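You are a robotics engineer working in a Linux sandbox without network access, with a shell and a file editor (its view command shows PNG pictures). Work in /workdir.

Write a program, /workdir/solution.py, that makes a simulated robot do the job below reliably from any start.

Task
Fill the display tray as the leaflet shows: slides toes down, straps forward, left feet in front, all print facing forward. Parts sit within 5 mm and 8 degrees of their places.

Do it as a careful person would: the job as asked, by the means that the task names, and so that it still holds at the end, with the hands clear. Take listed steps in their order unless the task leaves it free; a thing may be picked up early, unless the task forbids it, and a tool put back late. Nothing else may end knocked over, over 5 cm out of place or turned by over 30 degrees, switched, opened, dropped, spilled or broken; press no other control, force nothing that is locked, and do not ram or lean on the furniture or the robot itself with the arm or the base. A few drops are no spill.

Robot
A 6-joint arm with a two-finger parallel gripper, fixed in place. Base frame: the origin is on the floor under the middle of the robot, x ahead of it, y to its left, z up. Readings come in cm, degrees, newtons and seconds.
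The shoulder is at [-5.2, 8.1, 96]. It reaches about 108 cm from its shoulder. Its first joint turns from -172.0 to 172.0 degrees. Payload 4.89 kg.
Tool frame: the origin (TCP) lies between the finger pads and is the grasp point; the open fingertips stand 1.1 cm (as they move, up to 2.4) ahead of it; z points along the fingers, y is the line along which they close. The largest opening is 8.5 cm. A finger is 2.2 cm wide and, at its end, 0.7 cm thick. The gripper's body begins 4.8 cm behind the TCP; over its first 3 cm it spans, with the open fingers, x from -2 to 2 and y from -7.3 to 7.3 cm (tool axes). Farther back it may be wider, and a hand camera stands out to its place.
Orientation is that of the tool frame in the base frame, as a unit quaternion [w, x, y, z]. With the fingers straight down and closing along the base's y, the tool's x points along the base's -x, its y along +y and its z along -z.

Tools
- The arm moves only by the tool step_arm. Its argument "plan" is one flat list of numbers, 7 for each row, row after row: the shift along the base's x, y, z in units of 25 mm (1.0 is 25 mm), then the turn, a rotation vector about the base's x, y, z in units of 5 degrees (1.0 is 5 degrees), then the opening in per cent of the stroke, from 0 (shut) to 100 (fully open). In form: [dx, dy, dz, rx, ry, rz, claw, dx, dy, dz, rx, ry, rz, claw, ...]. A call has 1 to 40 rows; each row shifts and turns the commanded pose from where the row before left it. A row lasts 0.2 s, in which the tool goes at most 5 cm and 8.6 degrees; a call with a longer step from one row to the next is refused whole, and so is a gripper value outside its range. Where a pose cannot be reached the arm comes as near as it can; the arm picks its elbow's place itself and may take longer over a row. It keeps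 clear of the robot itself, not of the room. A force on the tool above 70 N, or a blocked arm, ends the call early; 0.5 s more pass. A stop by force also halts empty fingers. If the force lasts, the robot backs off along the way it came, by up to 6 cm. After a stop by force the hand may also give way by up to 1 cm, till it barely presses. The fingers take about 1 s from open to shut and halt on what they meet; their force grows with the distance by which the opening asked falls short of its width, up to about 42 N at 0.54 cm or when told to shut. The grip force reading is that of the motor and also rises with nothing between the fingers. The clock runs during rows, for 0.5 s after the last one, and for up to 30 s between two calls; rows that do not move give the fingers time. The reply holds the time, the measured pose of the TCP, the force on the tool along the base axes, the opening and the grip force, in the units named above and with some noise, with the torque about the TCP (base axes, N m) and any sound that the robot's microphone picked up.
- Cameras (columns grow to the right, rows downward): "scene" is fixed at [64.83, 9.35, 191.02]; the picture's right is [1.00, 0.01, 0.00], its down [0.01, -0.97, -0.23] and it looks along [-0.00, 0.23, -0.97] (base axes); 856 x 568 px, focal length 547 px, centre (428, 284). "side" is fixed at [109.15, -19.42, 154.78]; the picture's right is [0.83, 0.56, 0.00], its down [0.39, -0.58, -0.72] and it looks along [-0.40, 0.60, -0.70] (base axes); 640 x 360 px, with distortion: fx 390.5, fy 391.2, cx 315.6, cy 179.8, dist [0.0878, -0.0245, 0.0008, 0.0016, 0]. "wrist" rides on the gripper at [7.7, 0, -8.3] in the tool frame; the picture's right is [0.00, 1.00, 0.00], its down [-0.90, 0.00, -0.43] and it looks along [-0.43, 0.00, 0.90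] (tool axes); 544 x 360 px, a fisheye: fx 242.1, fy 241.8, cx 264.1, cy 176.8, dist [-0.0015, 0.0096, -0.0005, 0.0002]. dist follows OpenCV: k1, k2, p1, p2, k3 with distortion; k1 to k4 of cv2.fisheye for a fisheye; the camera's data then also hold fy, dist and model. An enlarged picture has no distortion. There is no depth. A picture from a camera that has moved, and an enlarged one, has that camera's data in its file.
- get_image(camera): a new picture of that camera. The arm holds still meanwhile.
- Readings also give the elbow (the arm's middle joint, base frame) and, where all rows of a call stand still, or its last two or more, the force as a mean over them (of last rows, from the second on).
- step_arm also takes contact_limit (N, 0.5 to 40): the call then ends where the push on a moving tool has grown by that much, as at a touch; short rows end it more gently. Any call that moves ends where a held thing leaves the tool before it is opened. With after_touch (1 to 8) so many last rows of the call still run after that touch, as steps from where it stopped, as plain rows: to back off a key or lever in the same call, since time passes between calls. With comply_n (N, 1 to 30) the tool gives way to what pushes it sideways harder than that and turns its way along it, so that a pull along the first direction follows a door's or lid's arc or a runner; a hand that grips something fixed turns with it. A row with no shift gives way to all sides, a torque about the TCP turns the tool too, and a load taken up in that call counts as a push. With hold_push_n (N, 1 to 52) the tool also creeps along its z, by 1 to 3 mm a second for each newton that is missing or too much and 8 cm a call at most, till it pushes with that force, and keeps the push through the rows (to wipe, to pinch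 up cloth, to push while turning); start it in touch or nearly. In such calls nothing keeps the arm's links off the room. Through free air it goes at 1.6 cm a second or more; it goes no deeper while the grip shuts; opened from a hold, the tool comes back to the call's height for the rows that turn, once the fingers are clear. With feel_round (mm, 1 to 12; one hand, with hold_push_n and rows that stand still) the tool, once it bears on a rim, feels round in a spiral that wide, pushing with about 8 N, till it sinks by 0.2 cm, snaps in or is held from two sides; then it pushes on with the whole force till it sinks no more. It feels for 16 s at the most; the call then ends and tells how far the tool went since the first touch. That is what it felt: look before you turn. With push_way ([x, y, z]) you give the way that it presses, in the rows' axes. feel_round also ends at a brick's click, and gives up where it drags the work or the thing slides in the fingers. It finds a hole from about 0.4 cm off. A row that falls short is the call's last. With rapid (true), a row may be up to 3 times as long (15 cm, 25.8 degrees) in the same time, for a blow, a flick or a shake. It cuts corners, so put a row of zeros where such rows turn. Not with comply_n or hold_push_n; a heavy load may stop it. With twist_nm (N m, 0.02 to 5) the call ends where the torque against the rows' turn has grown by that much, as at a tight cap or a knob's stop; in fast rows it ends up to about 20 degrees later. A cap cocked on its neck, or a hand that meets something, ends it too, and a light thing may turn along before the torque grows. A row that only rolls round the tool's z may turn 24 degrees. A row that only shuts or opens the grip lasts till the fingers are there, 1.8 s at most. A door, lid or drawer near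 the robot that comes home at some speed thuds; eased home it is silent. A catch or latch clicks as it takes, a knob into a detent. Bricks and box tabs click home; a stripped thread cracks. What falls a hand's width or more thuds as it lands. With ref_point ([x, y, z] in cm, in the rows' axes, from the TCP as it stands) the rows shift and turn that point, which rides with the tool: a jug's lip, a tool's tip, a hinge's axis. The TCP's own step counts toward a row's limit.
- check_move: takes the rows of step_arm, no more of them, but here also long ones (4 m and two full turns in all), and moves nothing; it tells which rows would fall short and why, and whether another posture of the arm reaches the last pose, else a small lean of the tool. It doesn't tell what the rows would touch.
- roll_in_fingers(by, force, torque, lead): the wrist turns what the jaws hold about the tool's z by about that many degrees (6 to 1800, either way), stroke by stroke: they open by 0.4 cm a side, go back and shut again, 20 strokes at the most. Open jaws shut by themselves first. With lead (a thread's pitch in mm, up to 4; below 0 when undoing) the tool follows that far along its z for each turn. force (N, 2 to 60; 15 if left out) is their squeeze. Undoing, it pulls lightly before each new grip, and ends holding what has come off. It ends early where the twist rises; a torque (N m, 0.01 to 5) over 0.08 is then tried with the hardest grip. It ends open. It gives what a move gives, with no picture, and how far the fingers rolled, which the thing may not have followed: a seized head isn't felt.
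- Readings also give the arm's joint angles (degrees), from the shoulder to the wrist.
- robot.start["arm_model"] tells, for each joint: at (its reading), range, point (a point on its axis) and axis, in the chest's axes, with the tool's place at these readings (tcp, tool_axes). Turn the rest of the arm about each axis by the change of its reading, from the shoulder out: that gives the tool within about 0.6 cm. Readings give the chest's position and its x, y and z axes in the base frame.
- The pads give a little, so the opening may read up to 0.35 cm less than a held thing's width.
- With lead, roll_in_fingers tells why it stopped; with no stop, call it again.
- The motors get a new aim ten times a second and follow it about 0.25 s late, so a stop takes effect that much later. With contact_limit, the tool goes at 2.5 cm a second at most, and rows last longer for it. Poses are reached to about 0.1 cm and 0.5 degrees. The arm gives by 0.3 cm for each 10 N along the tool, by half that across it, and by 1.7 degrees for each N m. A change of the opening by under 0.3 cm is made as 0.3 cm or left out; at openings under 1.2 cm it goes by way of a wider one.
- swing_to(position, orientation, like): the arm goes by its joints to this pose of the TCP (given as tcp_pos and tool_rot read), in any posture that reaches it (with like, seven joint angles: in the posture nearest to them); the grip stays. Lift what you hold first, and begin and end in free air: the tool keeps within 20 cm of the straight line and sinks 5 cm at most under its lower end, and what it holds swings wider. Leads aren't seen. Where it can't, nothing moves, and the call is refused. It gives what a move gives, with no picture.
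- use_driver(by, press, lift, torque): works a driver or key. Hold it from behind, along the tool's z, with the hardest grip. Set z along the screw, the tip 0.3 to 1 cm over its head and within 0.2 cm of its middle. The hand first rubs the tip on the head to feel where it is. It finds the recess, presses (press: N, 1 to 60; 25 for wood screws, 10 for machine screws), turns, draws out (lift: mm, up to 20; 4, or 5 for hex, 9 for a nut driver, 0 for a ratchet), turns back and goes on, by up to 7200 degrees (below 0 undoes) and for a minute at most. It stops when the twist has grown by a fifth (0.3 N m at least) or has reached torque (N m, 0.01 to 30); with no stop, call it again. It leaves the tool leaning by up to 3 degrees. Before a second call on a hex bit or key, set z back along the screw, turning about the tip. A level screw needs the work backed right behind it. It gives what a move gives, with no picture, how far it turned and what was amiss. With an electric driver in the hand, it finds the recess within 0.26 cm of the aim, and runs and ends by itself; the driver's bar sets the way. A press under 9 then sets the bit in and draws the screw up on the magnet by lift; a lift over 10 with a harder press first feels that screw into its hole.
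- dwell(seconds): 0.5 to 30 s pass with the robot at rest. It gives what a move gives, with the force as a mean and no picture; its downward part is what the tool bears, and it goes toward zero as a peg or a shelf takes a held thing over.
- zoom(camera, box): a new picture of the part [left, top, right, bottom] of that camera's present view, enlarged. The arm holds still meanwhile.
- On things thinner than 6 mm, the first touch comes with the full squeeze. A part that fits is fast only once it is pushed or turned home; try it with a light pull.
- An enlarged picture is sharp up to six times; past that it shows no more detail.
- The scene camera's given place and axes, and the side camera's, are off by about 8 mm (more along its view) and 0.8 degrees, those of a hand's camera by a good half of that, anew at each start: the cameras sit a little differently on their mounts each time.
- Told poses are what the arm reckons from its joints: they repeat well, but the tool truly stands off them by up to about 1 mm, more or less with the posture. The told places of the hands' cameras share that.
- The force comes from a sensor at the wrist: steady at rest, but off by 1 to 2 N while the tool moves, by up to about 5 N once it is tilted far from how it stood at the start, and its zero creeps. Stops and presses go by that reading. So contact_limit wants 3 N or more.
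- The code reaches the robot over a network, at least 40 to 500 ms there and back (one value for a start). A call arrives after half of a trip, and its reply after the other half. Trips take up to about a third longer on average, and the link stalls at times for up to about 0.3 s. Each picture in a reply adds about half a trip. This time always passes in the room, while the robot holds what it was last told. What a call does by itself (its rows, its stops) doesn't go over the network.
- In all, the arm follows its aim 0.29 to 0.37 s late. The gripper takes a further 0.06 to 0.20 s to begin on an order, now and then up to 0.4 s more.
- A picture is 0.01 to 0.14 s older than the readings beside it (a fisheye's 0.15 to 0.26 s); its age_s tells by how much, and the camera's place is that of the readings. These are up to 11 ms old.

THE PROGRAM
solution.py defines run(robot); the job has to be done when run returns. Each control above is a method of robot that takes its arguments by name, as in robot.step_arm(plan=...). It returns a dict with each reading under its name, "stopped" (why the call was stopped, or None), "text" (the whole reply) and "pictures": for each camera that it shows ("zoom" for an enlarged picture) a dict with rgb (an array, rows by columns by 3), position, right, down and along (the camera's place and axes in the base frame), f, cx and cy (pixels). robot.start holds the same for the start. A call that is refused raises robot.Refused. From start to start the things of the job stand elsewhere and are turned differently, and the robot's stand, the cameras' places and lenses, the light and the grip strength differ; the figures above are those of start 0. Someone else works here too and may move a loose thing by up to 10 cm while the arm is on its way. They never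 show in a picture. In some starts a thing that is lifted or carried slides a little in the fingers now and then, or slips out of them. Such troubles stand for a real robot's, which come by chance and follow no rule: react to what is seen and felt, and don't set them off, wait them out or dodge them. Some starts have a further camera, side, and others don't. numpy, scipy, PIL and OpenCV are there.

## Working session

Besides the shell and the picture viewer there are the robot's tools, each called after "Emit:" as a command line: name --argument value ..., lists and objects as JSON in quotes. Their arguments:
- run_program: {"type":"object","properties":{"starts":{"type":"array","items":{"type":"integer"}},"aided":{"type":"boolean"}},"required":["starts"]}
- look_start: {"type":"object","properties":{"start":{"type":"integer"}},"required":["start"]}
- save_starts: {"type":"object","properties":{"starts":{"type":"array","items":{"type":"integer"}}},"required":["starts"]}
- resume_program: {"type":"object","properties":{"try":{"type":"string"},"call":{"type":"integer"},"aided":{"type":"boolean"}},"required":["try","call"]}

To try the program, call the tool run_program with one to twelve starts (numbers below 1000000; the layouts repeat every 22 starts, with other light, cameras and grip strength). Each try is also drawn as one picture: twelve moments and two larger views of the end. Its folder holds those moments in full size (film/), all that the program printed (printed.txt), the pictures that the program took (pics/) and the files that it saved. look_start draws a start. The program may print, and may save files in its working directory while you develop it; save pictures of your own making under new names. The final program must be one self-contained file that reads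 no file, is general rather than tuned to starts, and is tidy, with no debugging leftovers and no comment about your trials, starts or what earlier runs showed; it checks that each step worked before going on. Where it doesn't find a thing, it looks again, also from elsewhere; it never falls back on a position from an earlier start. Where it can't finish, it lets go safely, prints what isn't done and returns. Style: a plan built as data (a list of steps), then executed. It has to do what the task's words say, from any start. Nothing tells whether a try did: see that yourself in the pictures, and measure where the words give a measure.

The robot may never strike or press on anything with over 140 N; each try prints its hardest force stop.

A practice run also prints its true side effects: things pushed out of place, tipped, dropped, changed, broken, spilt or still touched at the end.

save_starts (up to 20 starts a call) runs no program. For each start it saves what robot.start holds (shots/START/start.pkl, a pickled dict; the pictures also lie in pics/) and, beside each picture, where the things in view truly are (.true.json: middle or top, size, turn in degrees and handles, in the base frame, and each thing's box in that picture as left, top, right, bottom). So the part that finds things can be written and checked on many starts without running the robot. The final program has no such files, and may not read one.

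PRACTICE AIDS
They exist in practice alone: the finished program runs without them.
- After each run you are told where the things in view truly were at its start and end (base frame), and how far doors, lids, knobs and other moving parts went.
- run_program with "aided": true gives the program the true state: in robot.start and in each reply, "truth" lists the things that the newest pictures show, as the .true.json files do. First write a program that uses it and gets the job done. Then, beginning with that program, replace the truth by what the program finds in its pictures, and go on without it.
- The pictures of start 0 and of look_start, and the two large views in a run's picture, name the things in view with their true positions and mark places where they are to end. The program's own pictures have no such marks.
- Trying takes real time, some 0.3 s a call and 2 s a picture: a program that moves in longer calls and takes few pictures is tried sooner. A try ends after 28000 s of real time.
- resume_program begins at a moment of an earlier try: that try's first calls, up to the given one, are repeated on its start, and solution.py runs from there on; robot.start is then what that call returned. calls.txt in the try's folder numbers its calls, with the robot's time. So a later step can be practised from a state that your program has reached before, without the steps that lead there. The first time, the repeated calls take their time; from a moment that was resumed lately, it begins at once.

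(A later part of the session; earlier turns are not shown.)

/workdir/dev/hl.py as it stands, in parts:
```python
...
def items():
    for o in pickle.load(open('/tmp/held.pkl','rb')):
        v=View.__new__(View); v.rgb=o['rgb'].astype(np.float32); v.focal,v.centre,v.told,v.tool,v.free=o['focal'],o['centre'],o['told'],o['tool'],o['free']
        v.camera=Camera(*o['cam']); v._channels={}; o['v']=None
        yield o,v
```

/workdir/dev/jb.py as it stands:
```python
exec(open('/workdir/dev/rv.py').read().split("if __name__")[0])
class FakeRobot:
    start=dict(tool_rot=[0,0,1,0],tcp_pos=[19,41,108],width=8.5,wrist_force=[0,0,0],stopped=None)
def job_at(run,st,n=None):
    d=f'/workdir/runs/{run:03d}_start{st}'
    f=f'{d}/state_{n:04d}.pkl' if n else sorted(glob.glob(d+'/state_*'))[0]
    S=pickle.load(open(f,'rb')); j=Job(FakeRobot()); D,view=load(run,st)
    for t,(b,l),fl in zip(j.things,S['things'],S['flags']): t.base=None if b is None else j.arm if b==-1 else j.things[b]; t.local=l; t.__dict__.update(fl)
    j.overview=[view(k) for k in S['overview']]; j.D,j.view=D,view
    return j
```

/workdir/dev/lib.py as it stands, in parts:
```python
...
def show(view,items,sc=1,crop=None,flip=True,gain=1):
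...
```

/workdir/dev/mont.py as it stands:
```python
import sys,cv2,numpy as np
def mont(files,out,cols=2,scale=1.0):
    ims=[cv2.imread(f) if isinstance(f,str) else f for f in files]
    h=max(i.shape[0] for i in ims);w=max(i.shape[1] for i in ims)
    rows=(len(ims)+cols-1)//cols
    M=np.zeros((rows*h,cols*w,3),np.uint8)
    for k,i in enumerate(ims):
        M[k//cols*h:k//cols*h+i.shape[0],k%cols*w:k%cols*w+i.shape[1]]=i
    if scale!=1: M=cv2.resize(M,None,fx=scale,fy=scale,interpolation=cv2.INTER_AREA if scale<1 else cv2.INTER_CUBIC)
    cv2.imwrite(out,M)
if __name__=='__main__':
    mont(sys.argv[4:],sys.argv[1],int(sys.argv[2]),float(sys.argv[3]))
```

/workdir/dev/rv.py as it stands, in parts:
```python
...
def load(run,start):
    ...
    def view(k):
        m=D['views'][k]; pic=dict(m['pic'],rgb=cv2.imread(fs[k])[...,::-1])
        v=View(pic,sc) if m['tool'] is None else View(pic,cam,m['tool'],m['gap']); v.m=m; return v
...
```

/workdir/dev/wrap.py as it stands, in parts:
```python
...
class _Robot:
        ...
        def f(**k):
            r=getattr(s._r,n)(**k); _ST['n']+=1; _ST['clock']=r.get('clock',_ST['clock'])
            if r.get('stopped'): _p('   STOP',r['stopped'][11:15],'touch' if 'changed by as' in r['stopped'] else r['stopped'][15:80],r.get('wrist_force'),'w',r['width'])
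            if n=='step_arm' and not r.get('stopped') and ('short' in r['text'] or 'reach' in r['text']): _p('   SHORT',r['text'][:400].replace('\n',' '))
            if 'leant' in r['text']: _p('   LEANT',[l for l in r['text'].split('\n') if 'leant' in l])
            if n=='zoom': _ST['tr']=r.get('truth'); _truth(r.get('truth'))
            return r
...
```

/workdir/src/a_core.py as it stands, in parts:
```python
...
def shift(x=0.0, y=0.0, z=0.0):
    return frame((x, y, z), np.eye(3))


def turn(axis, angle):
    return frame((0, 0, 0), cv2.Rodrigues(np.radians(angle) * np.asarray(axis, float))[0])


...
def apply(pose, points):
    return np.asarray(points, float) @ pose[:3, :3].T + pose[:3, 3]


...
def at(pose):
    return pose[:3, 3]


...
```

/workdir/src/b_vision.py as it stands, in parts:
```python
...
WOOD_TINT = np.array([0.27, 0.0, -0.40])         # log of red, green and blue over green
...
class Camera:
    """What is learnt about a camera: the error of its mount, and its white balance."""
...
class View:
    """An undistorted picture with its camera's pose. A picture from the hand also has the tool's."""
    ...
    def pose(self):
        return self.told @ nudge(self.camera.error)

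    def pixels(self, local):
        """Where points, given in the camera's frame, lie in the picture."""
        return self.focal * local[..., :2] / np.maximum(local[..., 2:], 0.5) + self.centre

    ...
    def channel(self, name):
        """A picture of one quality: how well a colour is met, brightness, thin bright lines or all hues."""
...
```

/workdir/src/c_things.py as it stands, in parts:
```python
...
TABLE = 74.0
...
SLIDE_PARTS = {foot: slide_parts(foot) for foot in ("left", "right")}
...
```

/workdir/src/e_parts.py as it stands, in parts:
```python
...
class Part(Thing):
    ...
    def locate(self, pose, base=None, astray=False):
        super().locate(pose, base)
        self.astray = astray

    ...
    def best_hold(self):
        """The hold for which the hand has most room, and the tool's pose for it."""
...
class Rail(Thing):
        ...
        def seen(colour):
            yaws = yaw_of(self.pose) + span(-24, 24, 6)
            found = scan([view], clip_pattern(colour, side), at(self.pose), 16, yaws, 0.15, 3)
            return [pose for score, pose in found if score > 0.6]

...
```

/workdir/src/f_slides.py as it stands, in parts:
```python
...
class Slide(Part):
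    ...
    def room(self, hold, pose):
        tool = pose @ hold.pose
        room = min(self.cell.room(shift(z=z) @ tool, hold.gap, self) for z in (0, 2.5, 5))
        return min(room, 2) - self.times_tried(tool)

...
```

View /workdir/v/a.png

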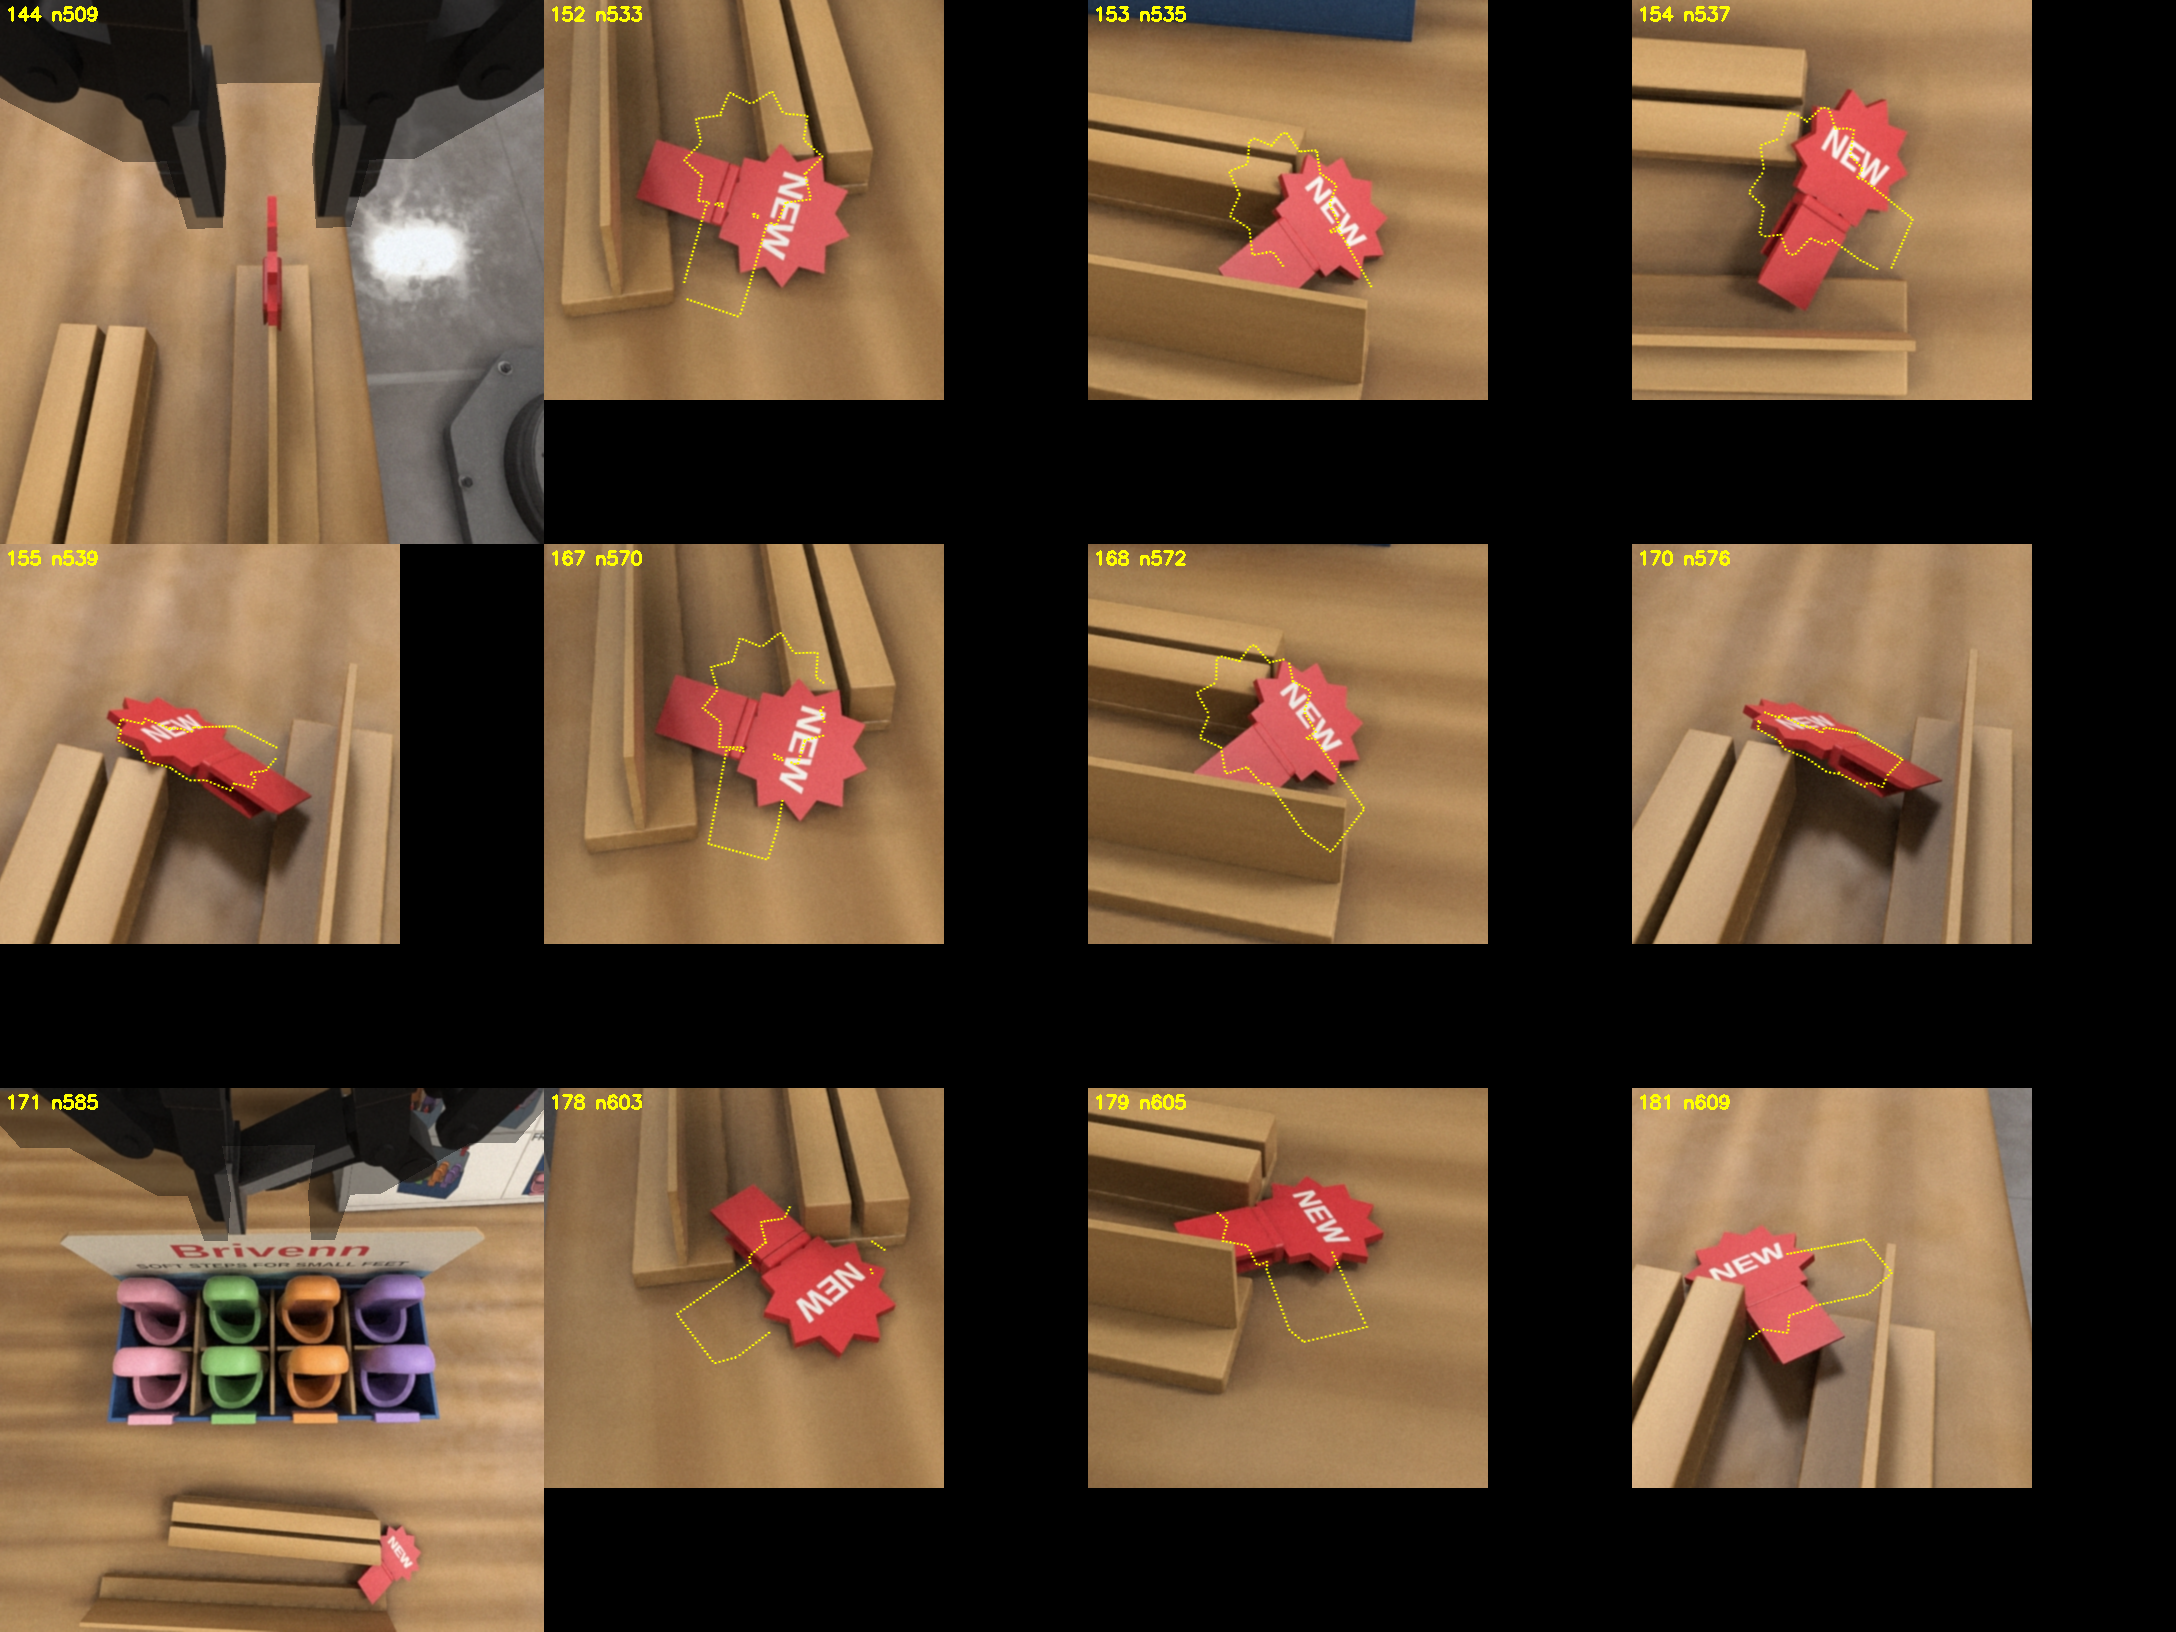

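```bash
cd /workdir && ls runs | wc -l; ls -d runs/*/dev.pkl | cut -d/ -f2 | tr '\n' ' '; df -h . | tail -1; cat > dev/t_238.py <<'E'
exec(open('/workdir/dev/jb.py').read())
j=job_at(68,238,516); D=j.D
st=j.parts['star']
F=[f for f in D['fits'] if f['n']==539]; pose=max(F,key=lambda f:f['share'])['pose']
st.locate(pose,astray=True)
print(pose.round(2))
h,tool=st.best_hold(); print(h.cost,h.gap,h.width,'rise',at(tool)[2]-at(pose@h.pose)[2], j.room(tool,h.gap,st))
ims=[show(j.view(k),[(st.cues,pose)],1,400) for k in (152,153,154,155)]
mont(ims,'/workdir/v/a.png',4)
j=job_at(68,274); import glob
print(sorted(glob.glob('/workdir/runs/068_start274/state*')))
E
python3 dev/t_238.py
```

```text
223
010_start1 010_start3 010_start5 011_start1 011_start3 011_start5 015_start1 015_start3 015_start5 016_start0 016_start15 016_start2 016_start5 016_start6 016_start7 017_start0 017_start10 017_start11 017_start12 017_start2 017_start4 017_start8 017_start9 018_start1 018_start13 018_start14 018_start16 018_start18 018_start3 018_start6 018_start8 019_start1 019_start13 019_start18 019_start3 020_start10 020_start6 021_start10 021_start6 022_start101 022_start102 022_start103 022_start104 022_start105 022_start106 022_start15 022_start4 022_start7 022_start9 025_start101 025_start102 025_start106 025_start107 025_start111 025_start112 025_start113 025_start114 025_start15 025_start7 026_start114 027_start114 028_start101 029_start114 030_start114 031_start114 032_start112 032_start113 032_start115 032_start116 032_start117 032_start118 032_start119 032_start120 032_start121 032_start122 033_start123 033_start124 033_start125 033_start126 033_start127 033_start128 033_start129 033_start132 033_start133 033_start134 033_start135 033_start136 035_start123 035_start125 035_start126 035_start127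 035_start128 035_start129 035_start132 035_start133 035_start134 036_start123 036_start124 036_start125 036_start126 036_start127 036_start128 036_start129 036_start132 037_start125 038_start125 039_start129 040_start123 041_start123 042_start125 043_start123 044_start129 045_start125 046_start115 046_start117 046_start120 046_start122 046_start137 046_start138 046_start139 046_start140 046_start141 046_start142 047_start142 048_start115 048_start122 048_start138 048_start139 048_start142 049_start138 050_start143 050_start144 050_start145 050_start146 050_start147 050_start148 050_start149 050_start150 050_start151 050_start154 051_start150 051_start155 051_start156 051_start157 051_start158 051_start159 052_start150 053_start157 054_start156 055_start159 056_start160 056_start161 056_start162 056_start163 056_start164 056_start165 057_start166 057_start167 057_start168 057_start169 057_start170 057_start171 059_start180 060_start178 060_start180 060_start183 061_start180 062_start184 062_start185 062_start186 062_start187 062_start188 062_start189 062_start190 062_start191 062_start192 062_start193 062_start196 062_start197 068_start204 068_start228 068_start232 068_start236 068_start238 068_start257 068_start264 068_start273 068_start274 068_start278 068_start286 068_start295 /dev/vda        252G   17G   65G  21% /Traceback (most recent call last):
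  File "/workdir/dev/t_238.py", line 2, in <module>
    j=job_at(68,238,516); D=j.D
  File "<string>", line 7, in job_at
FileNotFoundError: [Errno 2] No such file or directory: '/workdir/runs/068_start238/state_0516.pkl'
```

View /workdir/v/a.png

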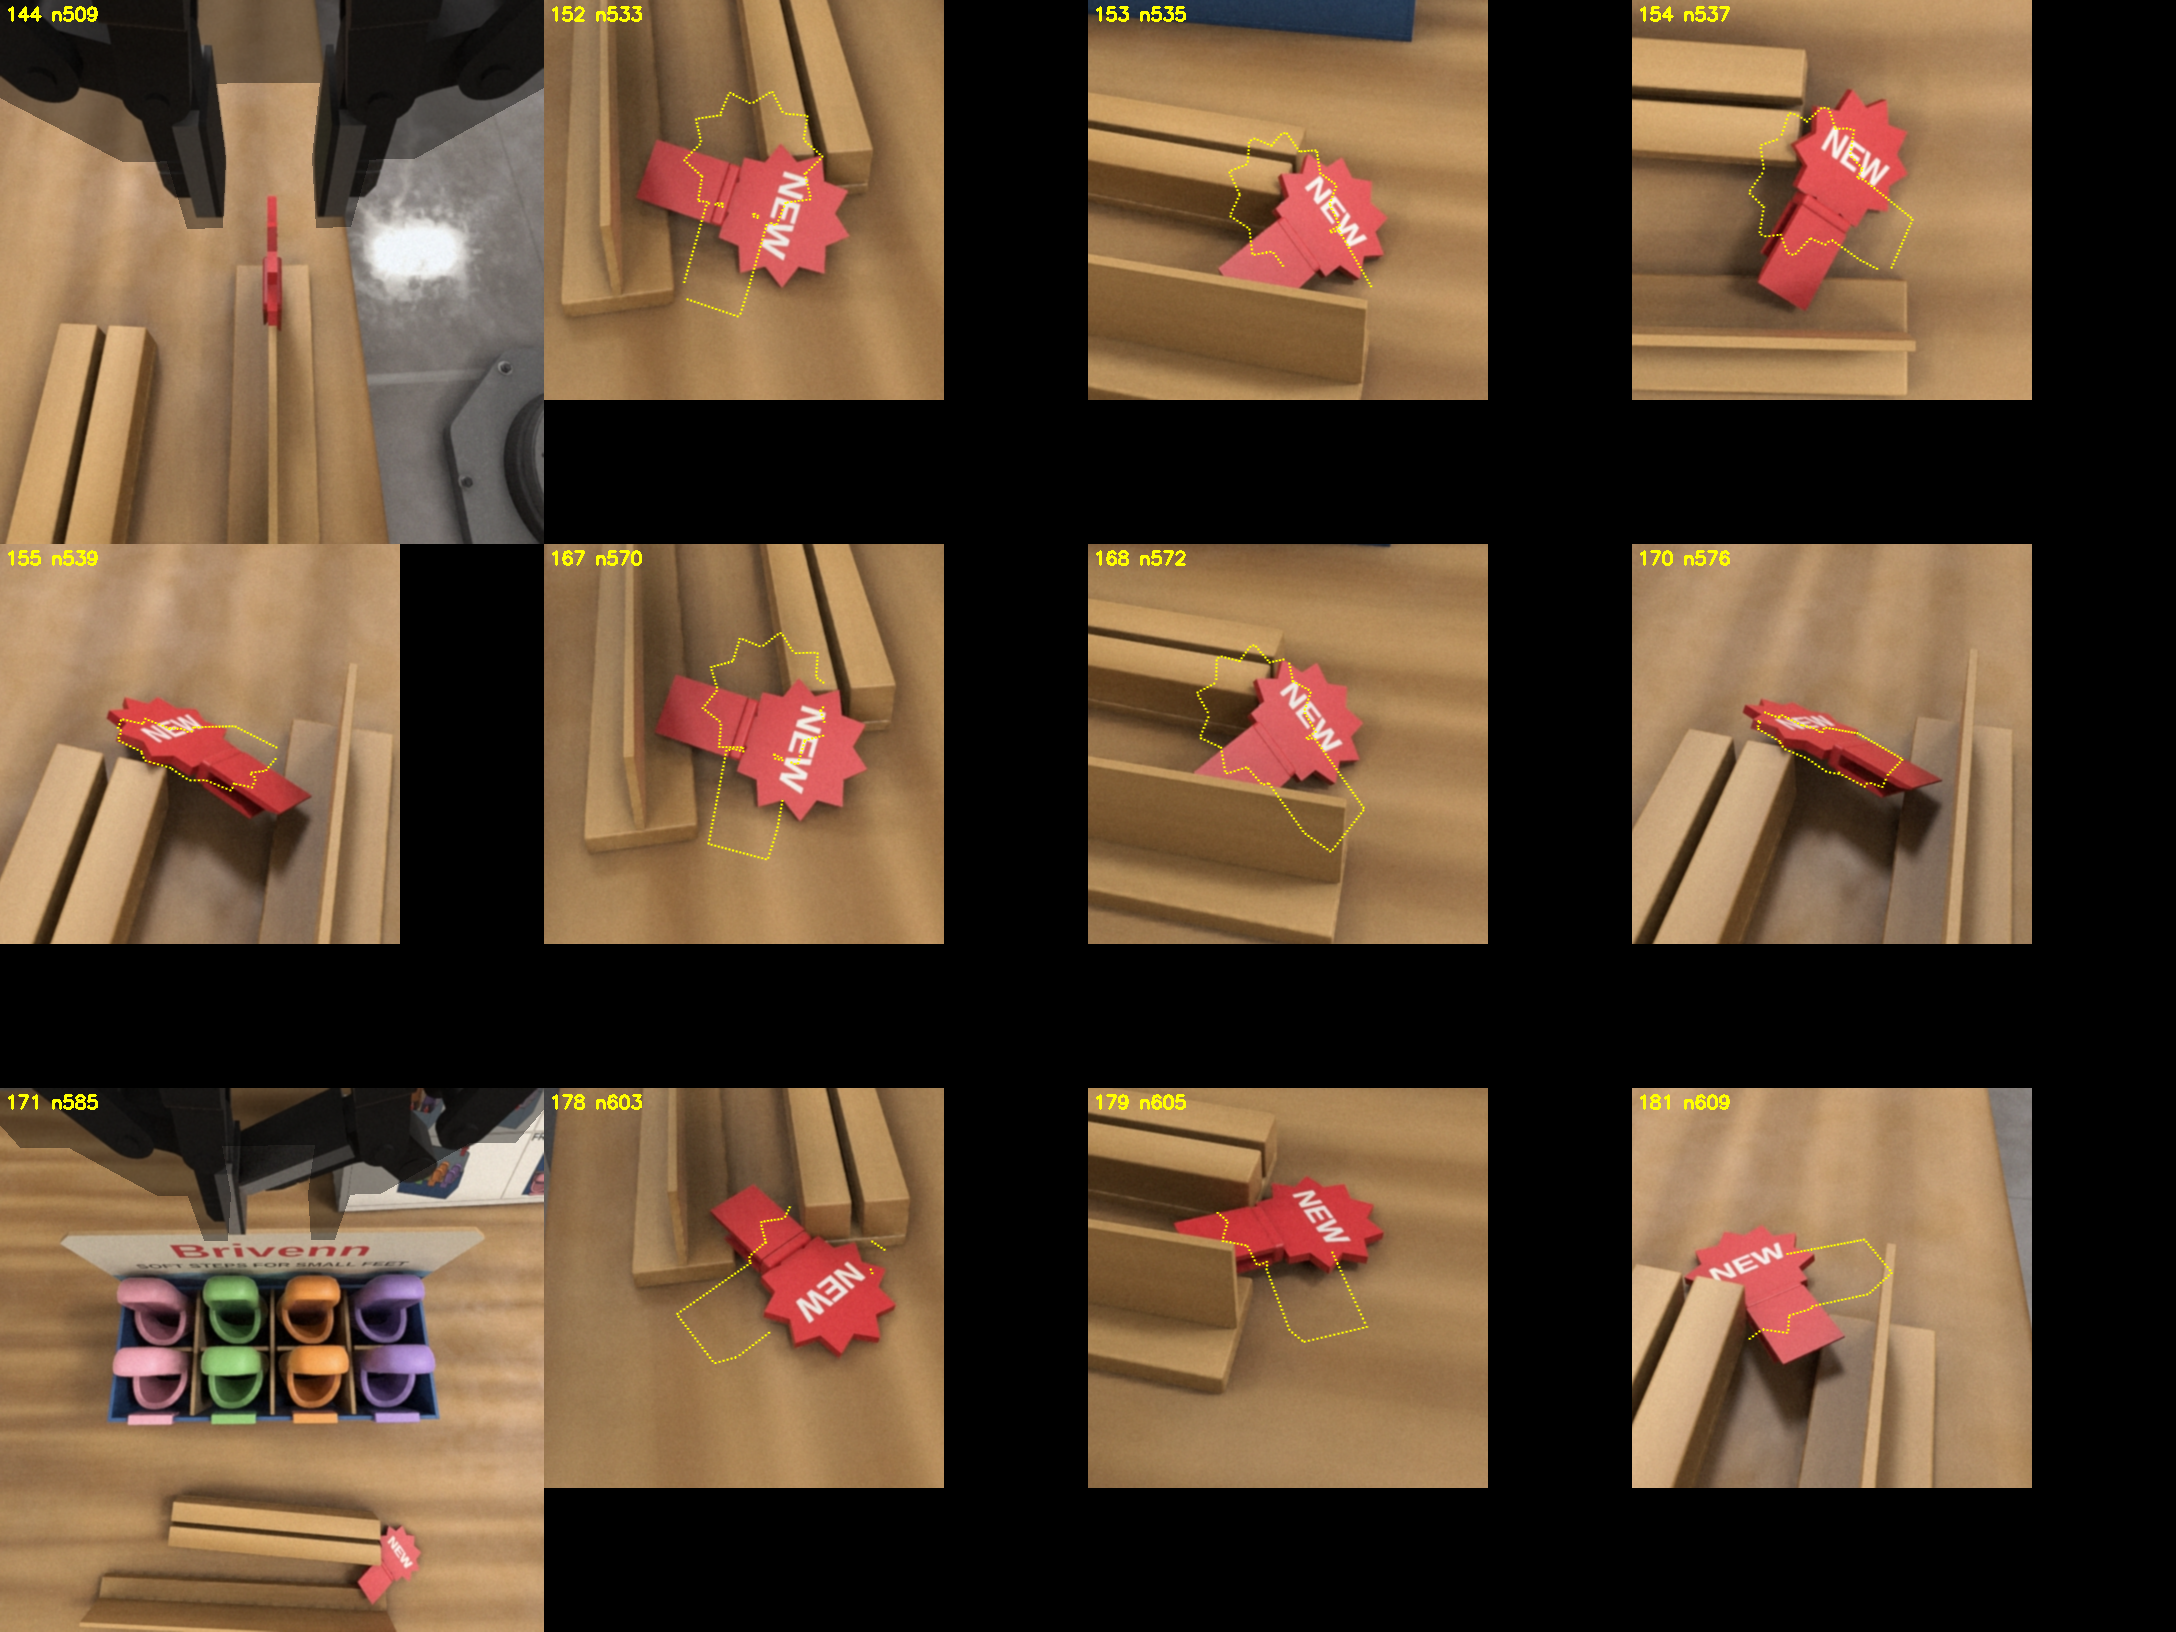

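```bash
cd /workdir && ls runs/068_start238/state_05* runs/068_start274/state_0[12]*; sed -i 's/job_at(68,238,516)/job_at(68,238,519)/' dev/t_238.py; python3 dev/t_238.py
```

```text
runs/068_start238/state_0503.pkl
runs/068_start238/state_0513.pkl
runs/068_start238/state_0519.pkl
runs/068_start238/state_0548.pkl
runs/068_start238/state_0585.pkl
runs/068_start238/state_0589.pkl
runs/068_start274/state_0102.pkl
runs/068_start274/state_0106.pkl
runs/068_start274/state_0116.pkl
runs/068_start274/state_0130.pkl
runs/068_start274/state_0134.pkl
runs/068_start274/state_0144.pkl
runs/068_start274/state_0158.pkl
runs/068_start274/state_0162.pkl
runs/068_start274/state_0172.pkl
runs/068_start274/state_0186.pkl
runs/068_start274/state_0190.pkl
runs/068_start274/state_0198.pkl
runs/068_start274/state_0210.pkl
runs/068_start274/state_0232.pkl
runs/068_start274/state_0238.pkl
runs/068_start274/state_0260.pkl
runs/068_start274/state_0266.pkl
runs/068_start274/state_0288.pkl
runs/068_start274/state_0294.pkl
[[-0.15  0.19  0.97 43.95]
 [ 0.8  -0.56  0.23 36.26]
 [ 0.58  0.81 -0.07 75.56]
 [ 0.    0.    0.    1.  ]]
1.7200000000000002 5.9 4.5 rise 1.077445132982362 1.5450978485169924
['/workdir/runs/068_start274/state_0037.pkl', '/workdir/runs/068_start274/state_0052.pkl', '/workdir/runs/068_start274/state_0056.pkl', '/workdir/runs/068_start274/state_0071.pkl', '/workdir/runs/068_start274/state_0075.pkl', '/workdir/runs/068_start274/state_0085.pkl', '/workdir/runs/068_start274/state_0102.pkl', '/workdir/runs/068_start274/state_0106.pkl', '/workdir/runs/068_start274/state_0116.pkl', '/workdir/runs/068_start274/state_0130.pkl', '/workdir/runs/068_start274/state_0134.pkl', '/workdir/runs/068_start274/state_0144.pkl', '/workdir/runs/068_start274/state_0158.pkl', '/workdir/runs/068_start274/state_0162.pkl',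 '/workdir/runs/068_start274/state_0172.pkl', '/workdir/runs/068_start274/state_0186.pkl', '/workdir/runs/068_start274/state_0190.pkl', '/workdir/runs/068_start274/state_0198.pkl', '/workdir/runs/068_start274/state_0210.pkl', '/workdir/runs/068_start274/state_0232.pkl', '/workdir/runs/068_start274/state_0238.pkl', '/workdir/runs/068_start274/state_0260.pkl', '/workdir/runs/068_start274/state_0266.pkl', '/workdir/runs/068_start274/state_0288.pkl', '/workdir/runs/068_start274/state_0294.pkl', '/workdir/runs/068_start274/state_0316.pkl', '/workdir/runs/068_start274/state_0322.pkl', '/workdir/runs/068_start274/state_0344.pkl', '/workdir/runs/068_start274/state_0350.pkl', '/workdir/runs/068_start274/state_0372.pkl', '/workdir/runs/068_start274/state_0378.pkl', '/workdir/runs/068_start274/state_0400.pkl']
```

View /workdir/v/a.png

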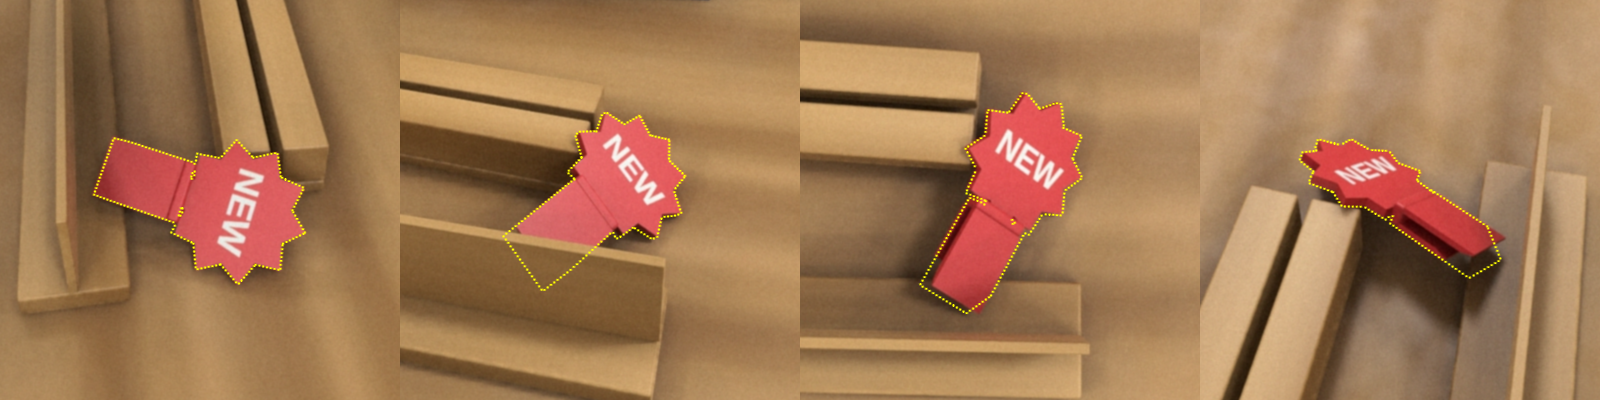

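```bash
cd /workdir && cat > dev/t_or2.py <<'E'
exec(open('/workdir/dev/rv.py').read().split("if __name__")[0])
# collect all look_down views of an orange slide lying flat, with truth
out=[]; seen=set()
for d in sorted(glob.glob('/workdir/runs/0[3-6]*/dev.pkl'),reverse=True):
    r,s=d.split('/')[-2].split('_start')
    if s in seen: continue
    try: D,view=load(r,s)
    except Exception as e: continue
    got=set()
    for k,m in enumerate(D['views']):
        if m['who']!='look<look_down' or not m['truth']: continue
        v=None
        for t in m['truth']:
            if 'orange' in t['name'] and 'slide' in t['name'] and t['tilt']<3 and t['centre'][2]<77 and (t['name'] not in got or s=='204'):
                try: v=view(k)
                except Exception: continue
                loc=apply(inv(v.pose),t['centre']); 
                if norm(loc[:2])<6 and loc[2]<32:
                    got.add(t['name']); seen.add(s)
                    fs=sorted(glob.glob(d[:-8]+'/pics/*_zoom.png'),key=lambda f:int(f.split('/')[-1].split('_')[0])); fs=fs[len(fs)-len(D['views']):]
                    out.append(dict(s=s,r=r,k=k,m=dict(m,truth=None),file=fs[k],cam=D['cam'][:2],t=t))
pickle.dump(out,open('/workdir/dev/or.pkl','wb')); print(len(out),len(seen))
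E
python3 dev/t_or2.py; cat > dev/t_or3.py <<'E'
exec(open('/workdir/dev/rv.py').read().split("if __name__")[0])
O=pickle.load(open('/workdir/dev/or.pkl','rb')); rows=[]
for o in O:
    v=View(dict(o['m']['pic'],rgb=cv2.imread(o['file'])[...,::-1]),Camera(*o['cam']),o['m']['tool'],o['m']['gap'])
    t=o['t']; foot='left' if 'left' in t['name'] else 'right'
    pose=shift(*t['centre'][:2],TABLE)@turn(Z,t['yaw'])
    root=np.sqrt(v.rgb*v.camera.gain); a=root[...,0]-root[...,1]; b=root[...,2]-root[...,1]
    M=np.zeros(a.shape,np.uint8)
    for p in SLIDE_PARTS[foot]: cv2.fillConvexPoly(M,cv2.convexHull(np.int32(v.pixels(apply(inv(v.pose)@pose,p)))),1)
    ins=cv2.erode(M,np.ones((7,7)))>0; ring=(cv2.dilate(M,np.ones((41,41)))>0)&(cv2.dilate(M,np.ones((7,7)))==0)
    wood=(a>0.6)&(a<3)&(b<-0.9)&(b>-3.6)&(v.free>0)
    rows.append((o['s'],np.median(a[wood]),np.median(b[wood]),*np.percentile(a[ring],[50,90]),*np.percentile(b[ring],[50,10]),*np.percentile(a[ins],[10,50]),*np.percentile(b[ins],[90,50]),np.median(root[wood]), v.channel('orange')[ring].mean(), v.channel('orange')[ins].mean()))
rows.sort(key=lambda r:r[2])
print('s  wood a b | ring a50 a90 b50 b10 | slide a10 a50 b90 b50 | bright ringO insO')
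for r in rows[:30]+rows[30::8]: print(r[0],' '.join(f'{x:6.2f}' for x in r[1:]))
E
python3 dev/t_or3.py
```

```text
171 82
s  wood a b | ring a50 a90 b50 b10 | slide a10 a50 b90 b50 | bright ringO insO
204   2.16  -2.84   2.35   2.65  -2.66  -3.01   1.34   3.19  -2.78  -3.52  12.49   0.61   0.92
204   2.08  -2.73   2.26   2.57  -2.56  -2.89   1.93   3.20  -2.68  -3.38  11.93   0.54   0.90
204   2.06  -2.71   2.23   2.59  -2.54  -2.89   1.96   3.16  -2.66  -3.32  11.70   0.52   0.89
204   2.05  -2.70   2.22   2.71  -2.57  -2.93   2.29   3.26  -2.79  -3.27  11.76   0.55   0.93
204   2.04  -2.68   2.20   2.68  -2.54  -2.90   2.30   3.23  -2.77  -3.24  11.64   0.53   0.93
204   2.03  -2.68   2.20   2.66  -2.55  -2.90   2.28   3.22  -2.77  -3.24  11.63   0.53   0.93
204   2.08  -2.65   2.26   2.56  -2.55  -2.86   1.97   3.18  -2.67  -3.32  11.46   0.54   0.90
204   2.01  -2.65   2.18   2.65  -2.52  -2.87   2.28   3.19  -2.74  -3.21  11.46   0.51   0.93
204   2.02  -2.65   2.20   2.49  -2.49  -2.81   2.14   3.12  -2.60  -3.27  11.47   0.48   0.90
132   1.82  -2.41   1.89   2.02  -2.18  -2.44   2.04   3.15  -3.23  -3.63  12.41   0.15   0.99
286   1.78  -2.39   1.84   1.99  -2.22  -2.43   2.29   3.21  -2.97  -3.44  12.43   0.11   0.97
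159   1.80  -2.37   1.83   1.93  -2.07  -2.36   2.77   3.30  -3.03  -3.44  11.77   0.07   0.99
129   1.83  -2.36   2.11   2.31  -2.46  -2.76   2.75   3.21  -2.74  -3.35  10.38   0.37   0.99
149   1.80  -2.35   1.83   1.92  -2.04  -2.39   2.42   3.26  -3.14  -3.59  11.69   0.07   1.00
191   1.83  -2.33   1.85   1.93  -2.03  -2.36   2.56   3.33  -3.04  -3.52  11.61   0.09   1.00
197   1.74  -2.32   1.70   1.83  -2.03  -2.26   3.14   3.35  -2.92  -3.40  11.39   0.01   1.00
186   1.76  -2.25   1.76   1.90  -1.98  -2.35   3.13   3.35  -2.93  -3.38  11.13   0.04   1.00
228   1.72  -2.24   1.78   1.90  -2.04  -2.33   3.08   3.29  -2.97  -3.38  11.34   0.06   1.00
116   1.69  -2.24   1.72   1.84  -1.97  -2.24   2.86   3.16  -2.88  -3.31  10.79   0.02   1.00
122   1.68  -2.21   1.72   1.82  -2.00  -2.29   2.93   3.19  -2.93  -3.35  10.88   0.01   1.00
166   1.72  -2.20   1.75   1.84  -1.99  -2.32   3.05   3.30  -2.91  -3.42  10.85   0.04   1.00
184   1.67  -2.18   1.69   1.84  -1.97  -2.26   2.98   3.18  -2.80  -3.24  10.86   0.04   1.00
149   1.75  -2.17   1.77   1.89  -2.01  -2.35   1.86   2.82  -2.84  -3.59  11.51   0.03   0.96
169   1.71  -2.17   1.75   1.82  -1.92  -2.19   2.82   3.15  -2.89  -3.23  10.76   0.02   1.00
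168   1.77  -2.16   1.81   1.95  -1.98  -2.26   2.81   3.27  -2.83  -3.45  10.88   0.08   0.99
183   1.76  -2.16   1.68   1.85  -1.88  -2.27   3.10   3.33  -2.79  -3.37  10.73   0.02   1.00
189   1.70  -2.16   1.71   1.84  -1.95  -2.21   2.99   3.22  -2.82  -3.28  10.95   0.02   1.00
123   1.73  -2.15   1.69   1.82  -1.94  -2.18   3.11   3.34  -2.92  -3.36  10.90   0.03   1.00
138   1.63  -2.15   1.62   1.72  -1.93  -2.16   2.91   3.11  -2.78  -3.19  10.31   0.01   1.00
257   1.73  -2.14   1.75   1.86  -1.97  -2.27   1.65   2.84  -2.49  -3.44  12.50   0.02   0.89
191   1.71  -2.12   1.72   1.85  -1.98  -2.26   2.54   3.10  -2.60  -3.34  11.72   0.02   0.97
192   1.62  -2.10   1.57   1.68  -1.81  -2.12   2.91   3.12  -2.71  -3.13  10.31   0.01   1.00
295   1.65  -2.07   1.59   1.77  -1.81  -2.08   3.00   3.25  -2.88  -3.24  10.26   0.01   1.00
273   1.79  -2.04   1.82   2.03  -2.05  -2.28   2.55   3.08  -2.50  -3.14   9.23   0.12   0.99
120   1.59  -2.03   1.57   1.65  -1.80  -2.09   2.85   3.03  -2.73  -3.13   9.88   0.00   1.00
144   1.59  -2.00   1.59   1.77  -1.91  -2.12   2.85   3.15  -2.72  -3.22   9.79   0.02   1.00
124   1.56  -1.98   1.54   1.63  -1.80  -2.03   2.81   2.99  -2.66  -3.10   9.71   0.01   1.00
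167   1.61  -1.97   1.56   1.68  -1.80  -1.99   2.91   3.11  -2.75  -3.16   9.76   0.01   1.00
158   1.57  -1.94   1.61   1.72  -1.87  -2.10   2.56   3.05  -2.53  -3.28  10.84   0.01   0.98
133   1.57  -1.93   1.58   1.72  -1.80  -2.07   2.60   3.12  -2.61  -3.31  10.40   0.01   0.98
117   1.58  -1.89   1.62   1.74  -1.88  -2.09   2.61   3.25  -2.46  -3.31  10.86   0.00   0.98
135   1.49  -1.87   1.40   1.52  -1.57  -1.87   2.67   2.88  -2.49  -2.89   9.17   0.01   0.99
204   1.44  -1.85   1.46   1.58  -1.73  -1.96   2.63   2.90  -2.60  -3.14   9.76   0.00   1.00
161   1.49  -1.81   1.53   1.67  -1.79  -1.99   2.58   3.04  -2.46  -3.18   9.99   0.00   0.98
118   1.52  -1.80   1.53   1.62  -1.70  -2.04   2.76   3.15  -2.48  -3.26  10.23   0.02   0.98
278   1.45  -1.76   1.39   1.57  -1.54  -1.90   2.50   2.98  -2.26  -3.09  10.05   0.02   0.96
140   1.37  -1.70   1.32   1.45  -1.54  -1.83   2.57   2.89  -2.40  -2.92   8.76   0.00   0.98
180   1.33  -1.60   1.29   1.43  -1.48  -1.67   2.43   2.82  -2.24  -2.90   9.53   0.00   0.96
```

```bash
cd /workdir && cat > dev/t_or4.py <<'E'
exec(open('/workdir/dev/rv.py').read().split("if __name__")[0])
from collections import defaultdict
R=defaultdict(list)
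for d in sorted(glob.glob('/workdir/runs/06[28]*/dev.pkl')):
    r,s=d.split('/')[-2].split('_start'); D,view=load(r,s); L=[]
    for k in range(1,min(len(D['views']),150),2):
        v=view(k); p=np.log(v.rgb[::4,::4].reshape(-1,3)*v.camera.gain+4); t=p-p[:,[1]]
        w=np.all(abs(t-WOOD_TINT)<(0.2,1,0.22),axis=1)
        if w.mean()>0.02:
            e=np.median(t[w],0)-WOOD_TINT; L.append((w.mean(),e[0],e[2])); R[v.m['who']].append(L[-1])
    L=np.array(L); B=L[L[:,0]>0.35]
    print(s,len(L),len(B),'red',np.percentile(B[:,1],[0,50,100]).round(3),'blue',np.percentile(B[:,2],[0,50,100]).round(3))
for k,L in R.items():
    L=np.array(L); print(k,len(L),np.percentile(L,[5,50,95],axis=0).T.round(2).tolist())
E
python3 dev/t_or4.py
```

```text
184 74 70 red [-0.024 -0.007  0.012] blue [-0.033  0.004  0.037]
185 75 59 red [-0.032 -0.007  0.01 ] blue [-0.033  0.001  0.047]
186 75 69 red [-0.035 -0.007  0.012] blue [-0.035  0.004  0.079]
187 75 64 red [-0.011  0.006  0.025] blue [-0.039 -0.014  0.027]
188 73 58 red [-0.027 -0.005  0.013] blue [-0.023  0.007  0.054]
189 74 67 red [-0.023 -0.008  0.008] blue [-0.026  0.006  0.046]
190 75 64 red [-0.02  -0.002  0.016] blue [-0.036 -0.     0.047]
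191 75 58 red [-0.028 -0.004  0.017] blue [-0.022  0.007  0.05 ]
192 73 61 red [-0.034 -0.003  0.014] blue [-0.034 -0.005  0.054]
193 75 61 red [-0.025 -0.001  0.021] blue [-0.027 -0.001  0.03 ]
196 75 64 red [-0.054 -0.001  0.037] blue [-0.049 -0.003  0.08 ]
197 75 61 red [-0.02  -0.004  0.008] blue [-0.038  0.002  0.042]
204 75 69 red [-0.053 -0.005  0.08 ] blue [-0.126 -0.011  0.073]
228 75 71 red [-0.016 -0.005  0.014] blue [-0.033 -0.002  0.022]
232 75 61 red [-0.026 -0.004  0.014] blue [-0.053 -0.004  0.038]
236 75 69 red [-0.035 -0.004  0.009] blue [-0.033 -0.007  0.049]
238 75 65 red [-0.029 -0.008  0.013] blue [-0.039  0.001  0.049]
257 75 64 red [-0.033 -0.006  0.024] blue [-0.025  0.005  0.104]
264 75 66 red [-0.027 -0.003  0.018] blue [-0.035 -0.008  0.046]
273 75 59 red [-0.016  0.008  0.046] blue [-0.065 -0.021  0.027]
274 75 74 red [-0.016 -0.001  0.028] blue [-0.016  0.007  0.027]
278 75 66 red [-0.036 -0.008  0.014] blue [-0.036  0.011  0.07 ]
286 75 68 red [-0.02  -0.007  0.017] blue [-0.019  0.006  0.025]
295 75 65 red [-0.035 -0.009  0.014] blue [-0.029  0.008  0.049]
look<look_down 270 [[0.39, 0.7, 0.86], [-0.02, 0.0, 0.03], [-0.06, -0.0, 0.03]]
look<look 478 [[0.35, 0.52, 0.67], [-0.02, -0.0, 0.01], [-0.03, -0.0, 0.02]]
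look<examine 126 [[0.27, 0.65, 0.78], [-0.02, -0.0, 0.01], [-0.03, 0.0, 0.04]]
take<advance 318 [[0.41, 0.56, 0.73], [-0.03, -0.0, 0.02], [-0.04, -0.0, 0.04]]
align<feed 190 [[0.24, 0.41, 0.5], [-0.03, -0.01, 0.0], [-0.02, 0.01, 0.05]]
align<square 24 [[0.35, 0.41, 0.44], [-0.01, -0.01, 0.0], [-0.0, 0.01, 0.03]]
sight<align 108 [[0.19, 0.27, 0.36], [-0.03, -0.01, 0.01], [-0.03, 0.02, 0.1]]
sight<take 125 [[0.39, 0.49, 0.62], [-0.02, -0.0, 0.01], [-0.03, -0.01, 0.03]]
look<examine_from 44 [[0.72, 0.81, 0.87], [-0.02, -0.01, 0.02], [-0.03, -0.0, 0.02]]
look<inspect 59 [[0.31, 0.36, 0.41], [-0.01, 0.0, 0.02], [-0.06, -0.03, -0.01]]
look<look_about 47 [[0.35, 0.48, 0.62], [-0.02, 0.0, 0.03], [-0.08, 0.0, 0.03]]
drag<draw_tray_near 5 [[0.19, 0.23, 0.29], [0.0, 0.01, 0.02], [-0.01, 0.0, 0.01]]
```

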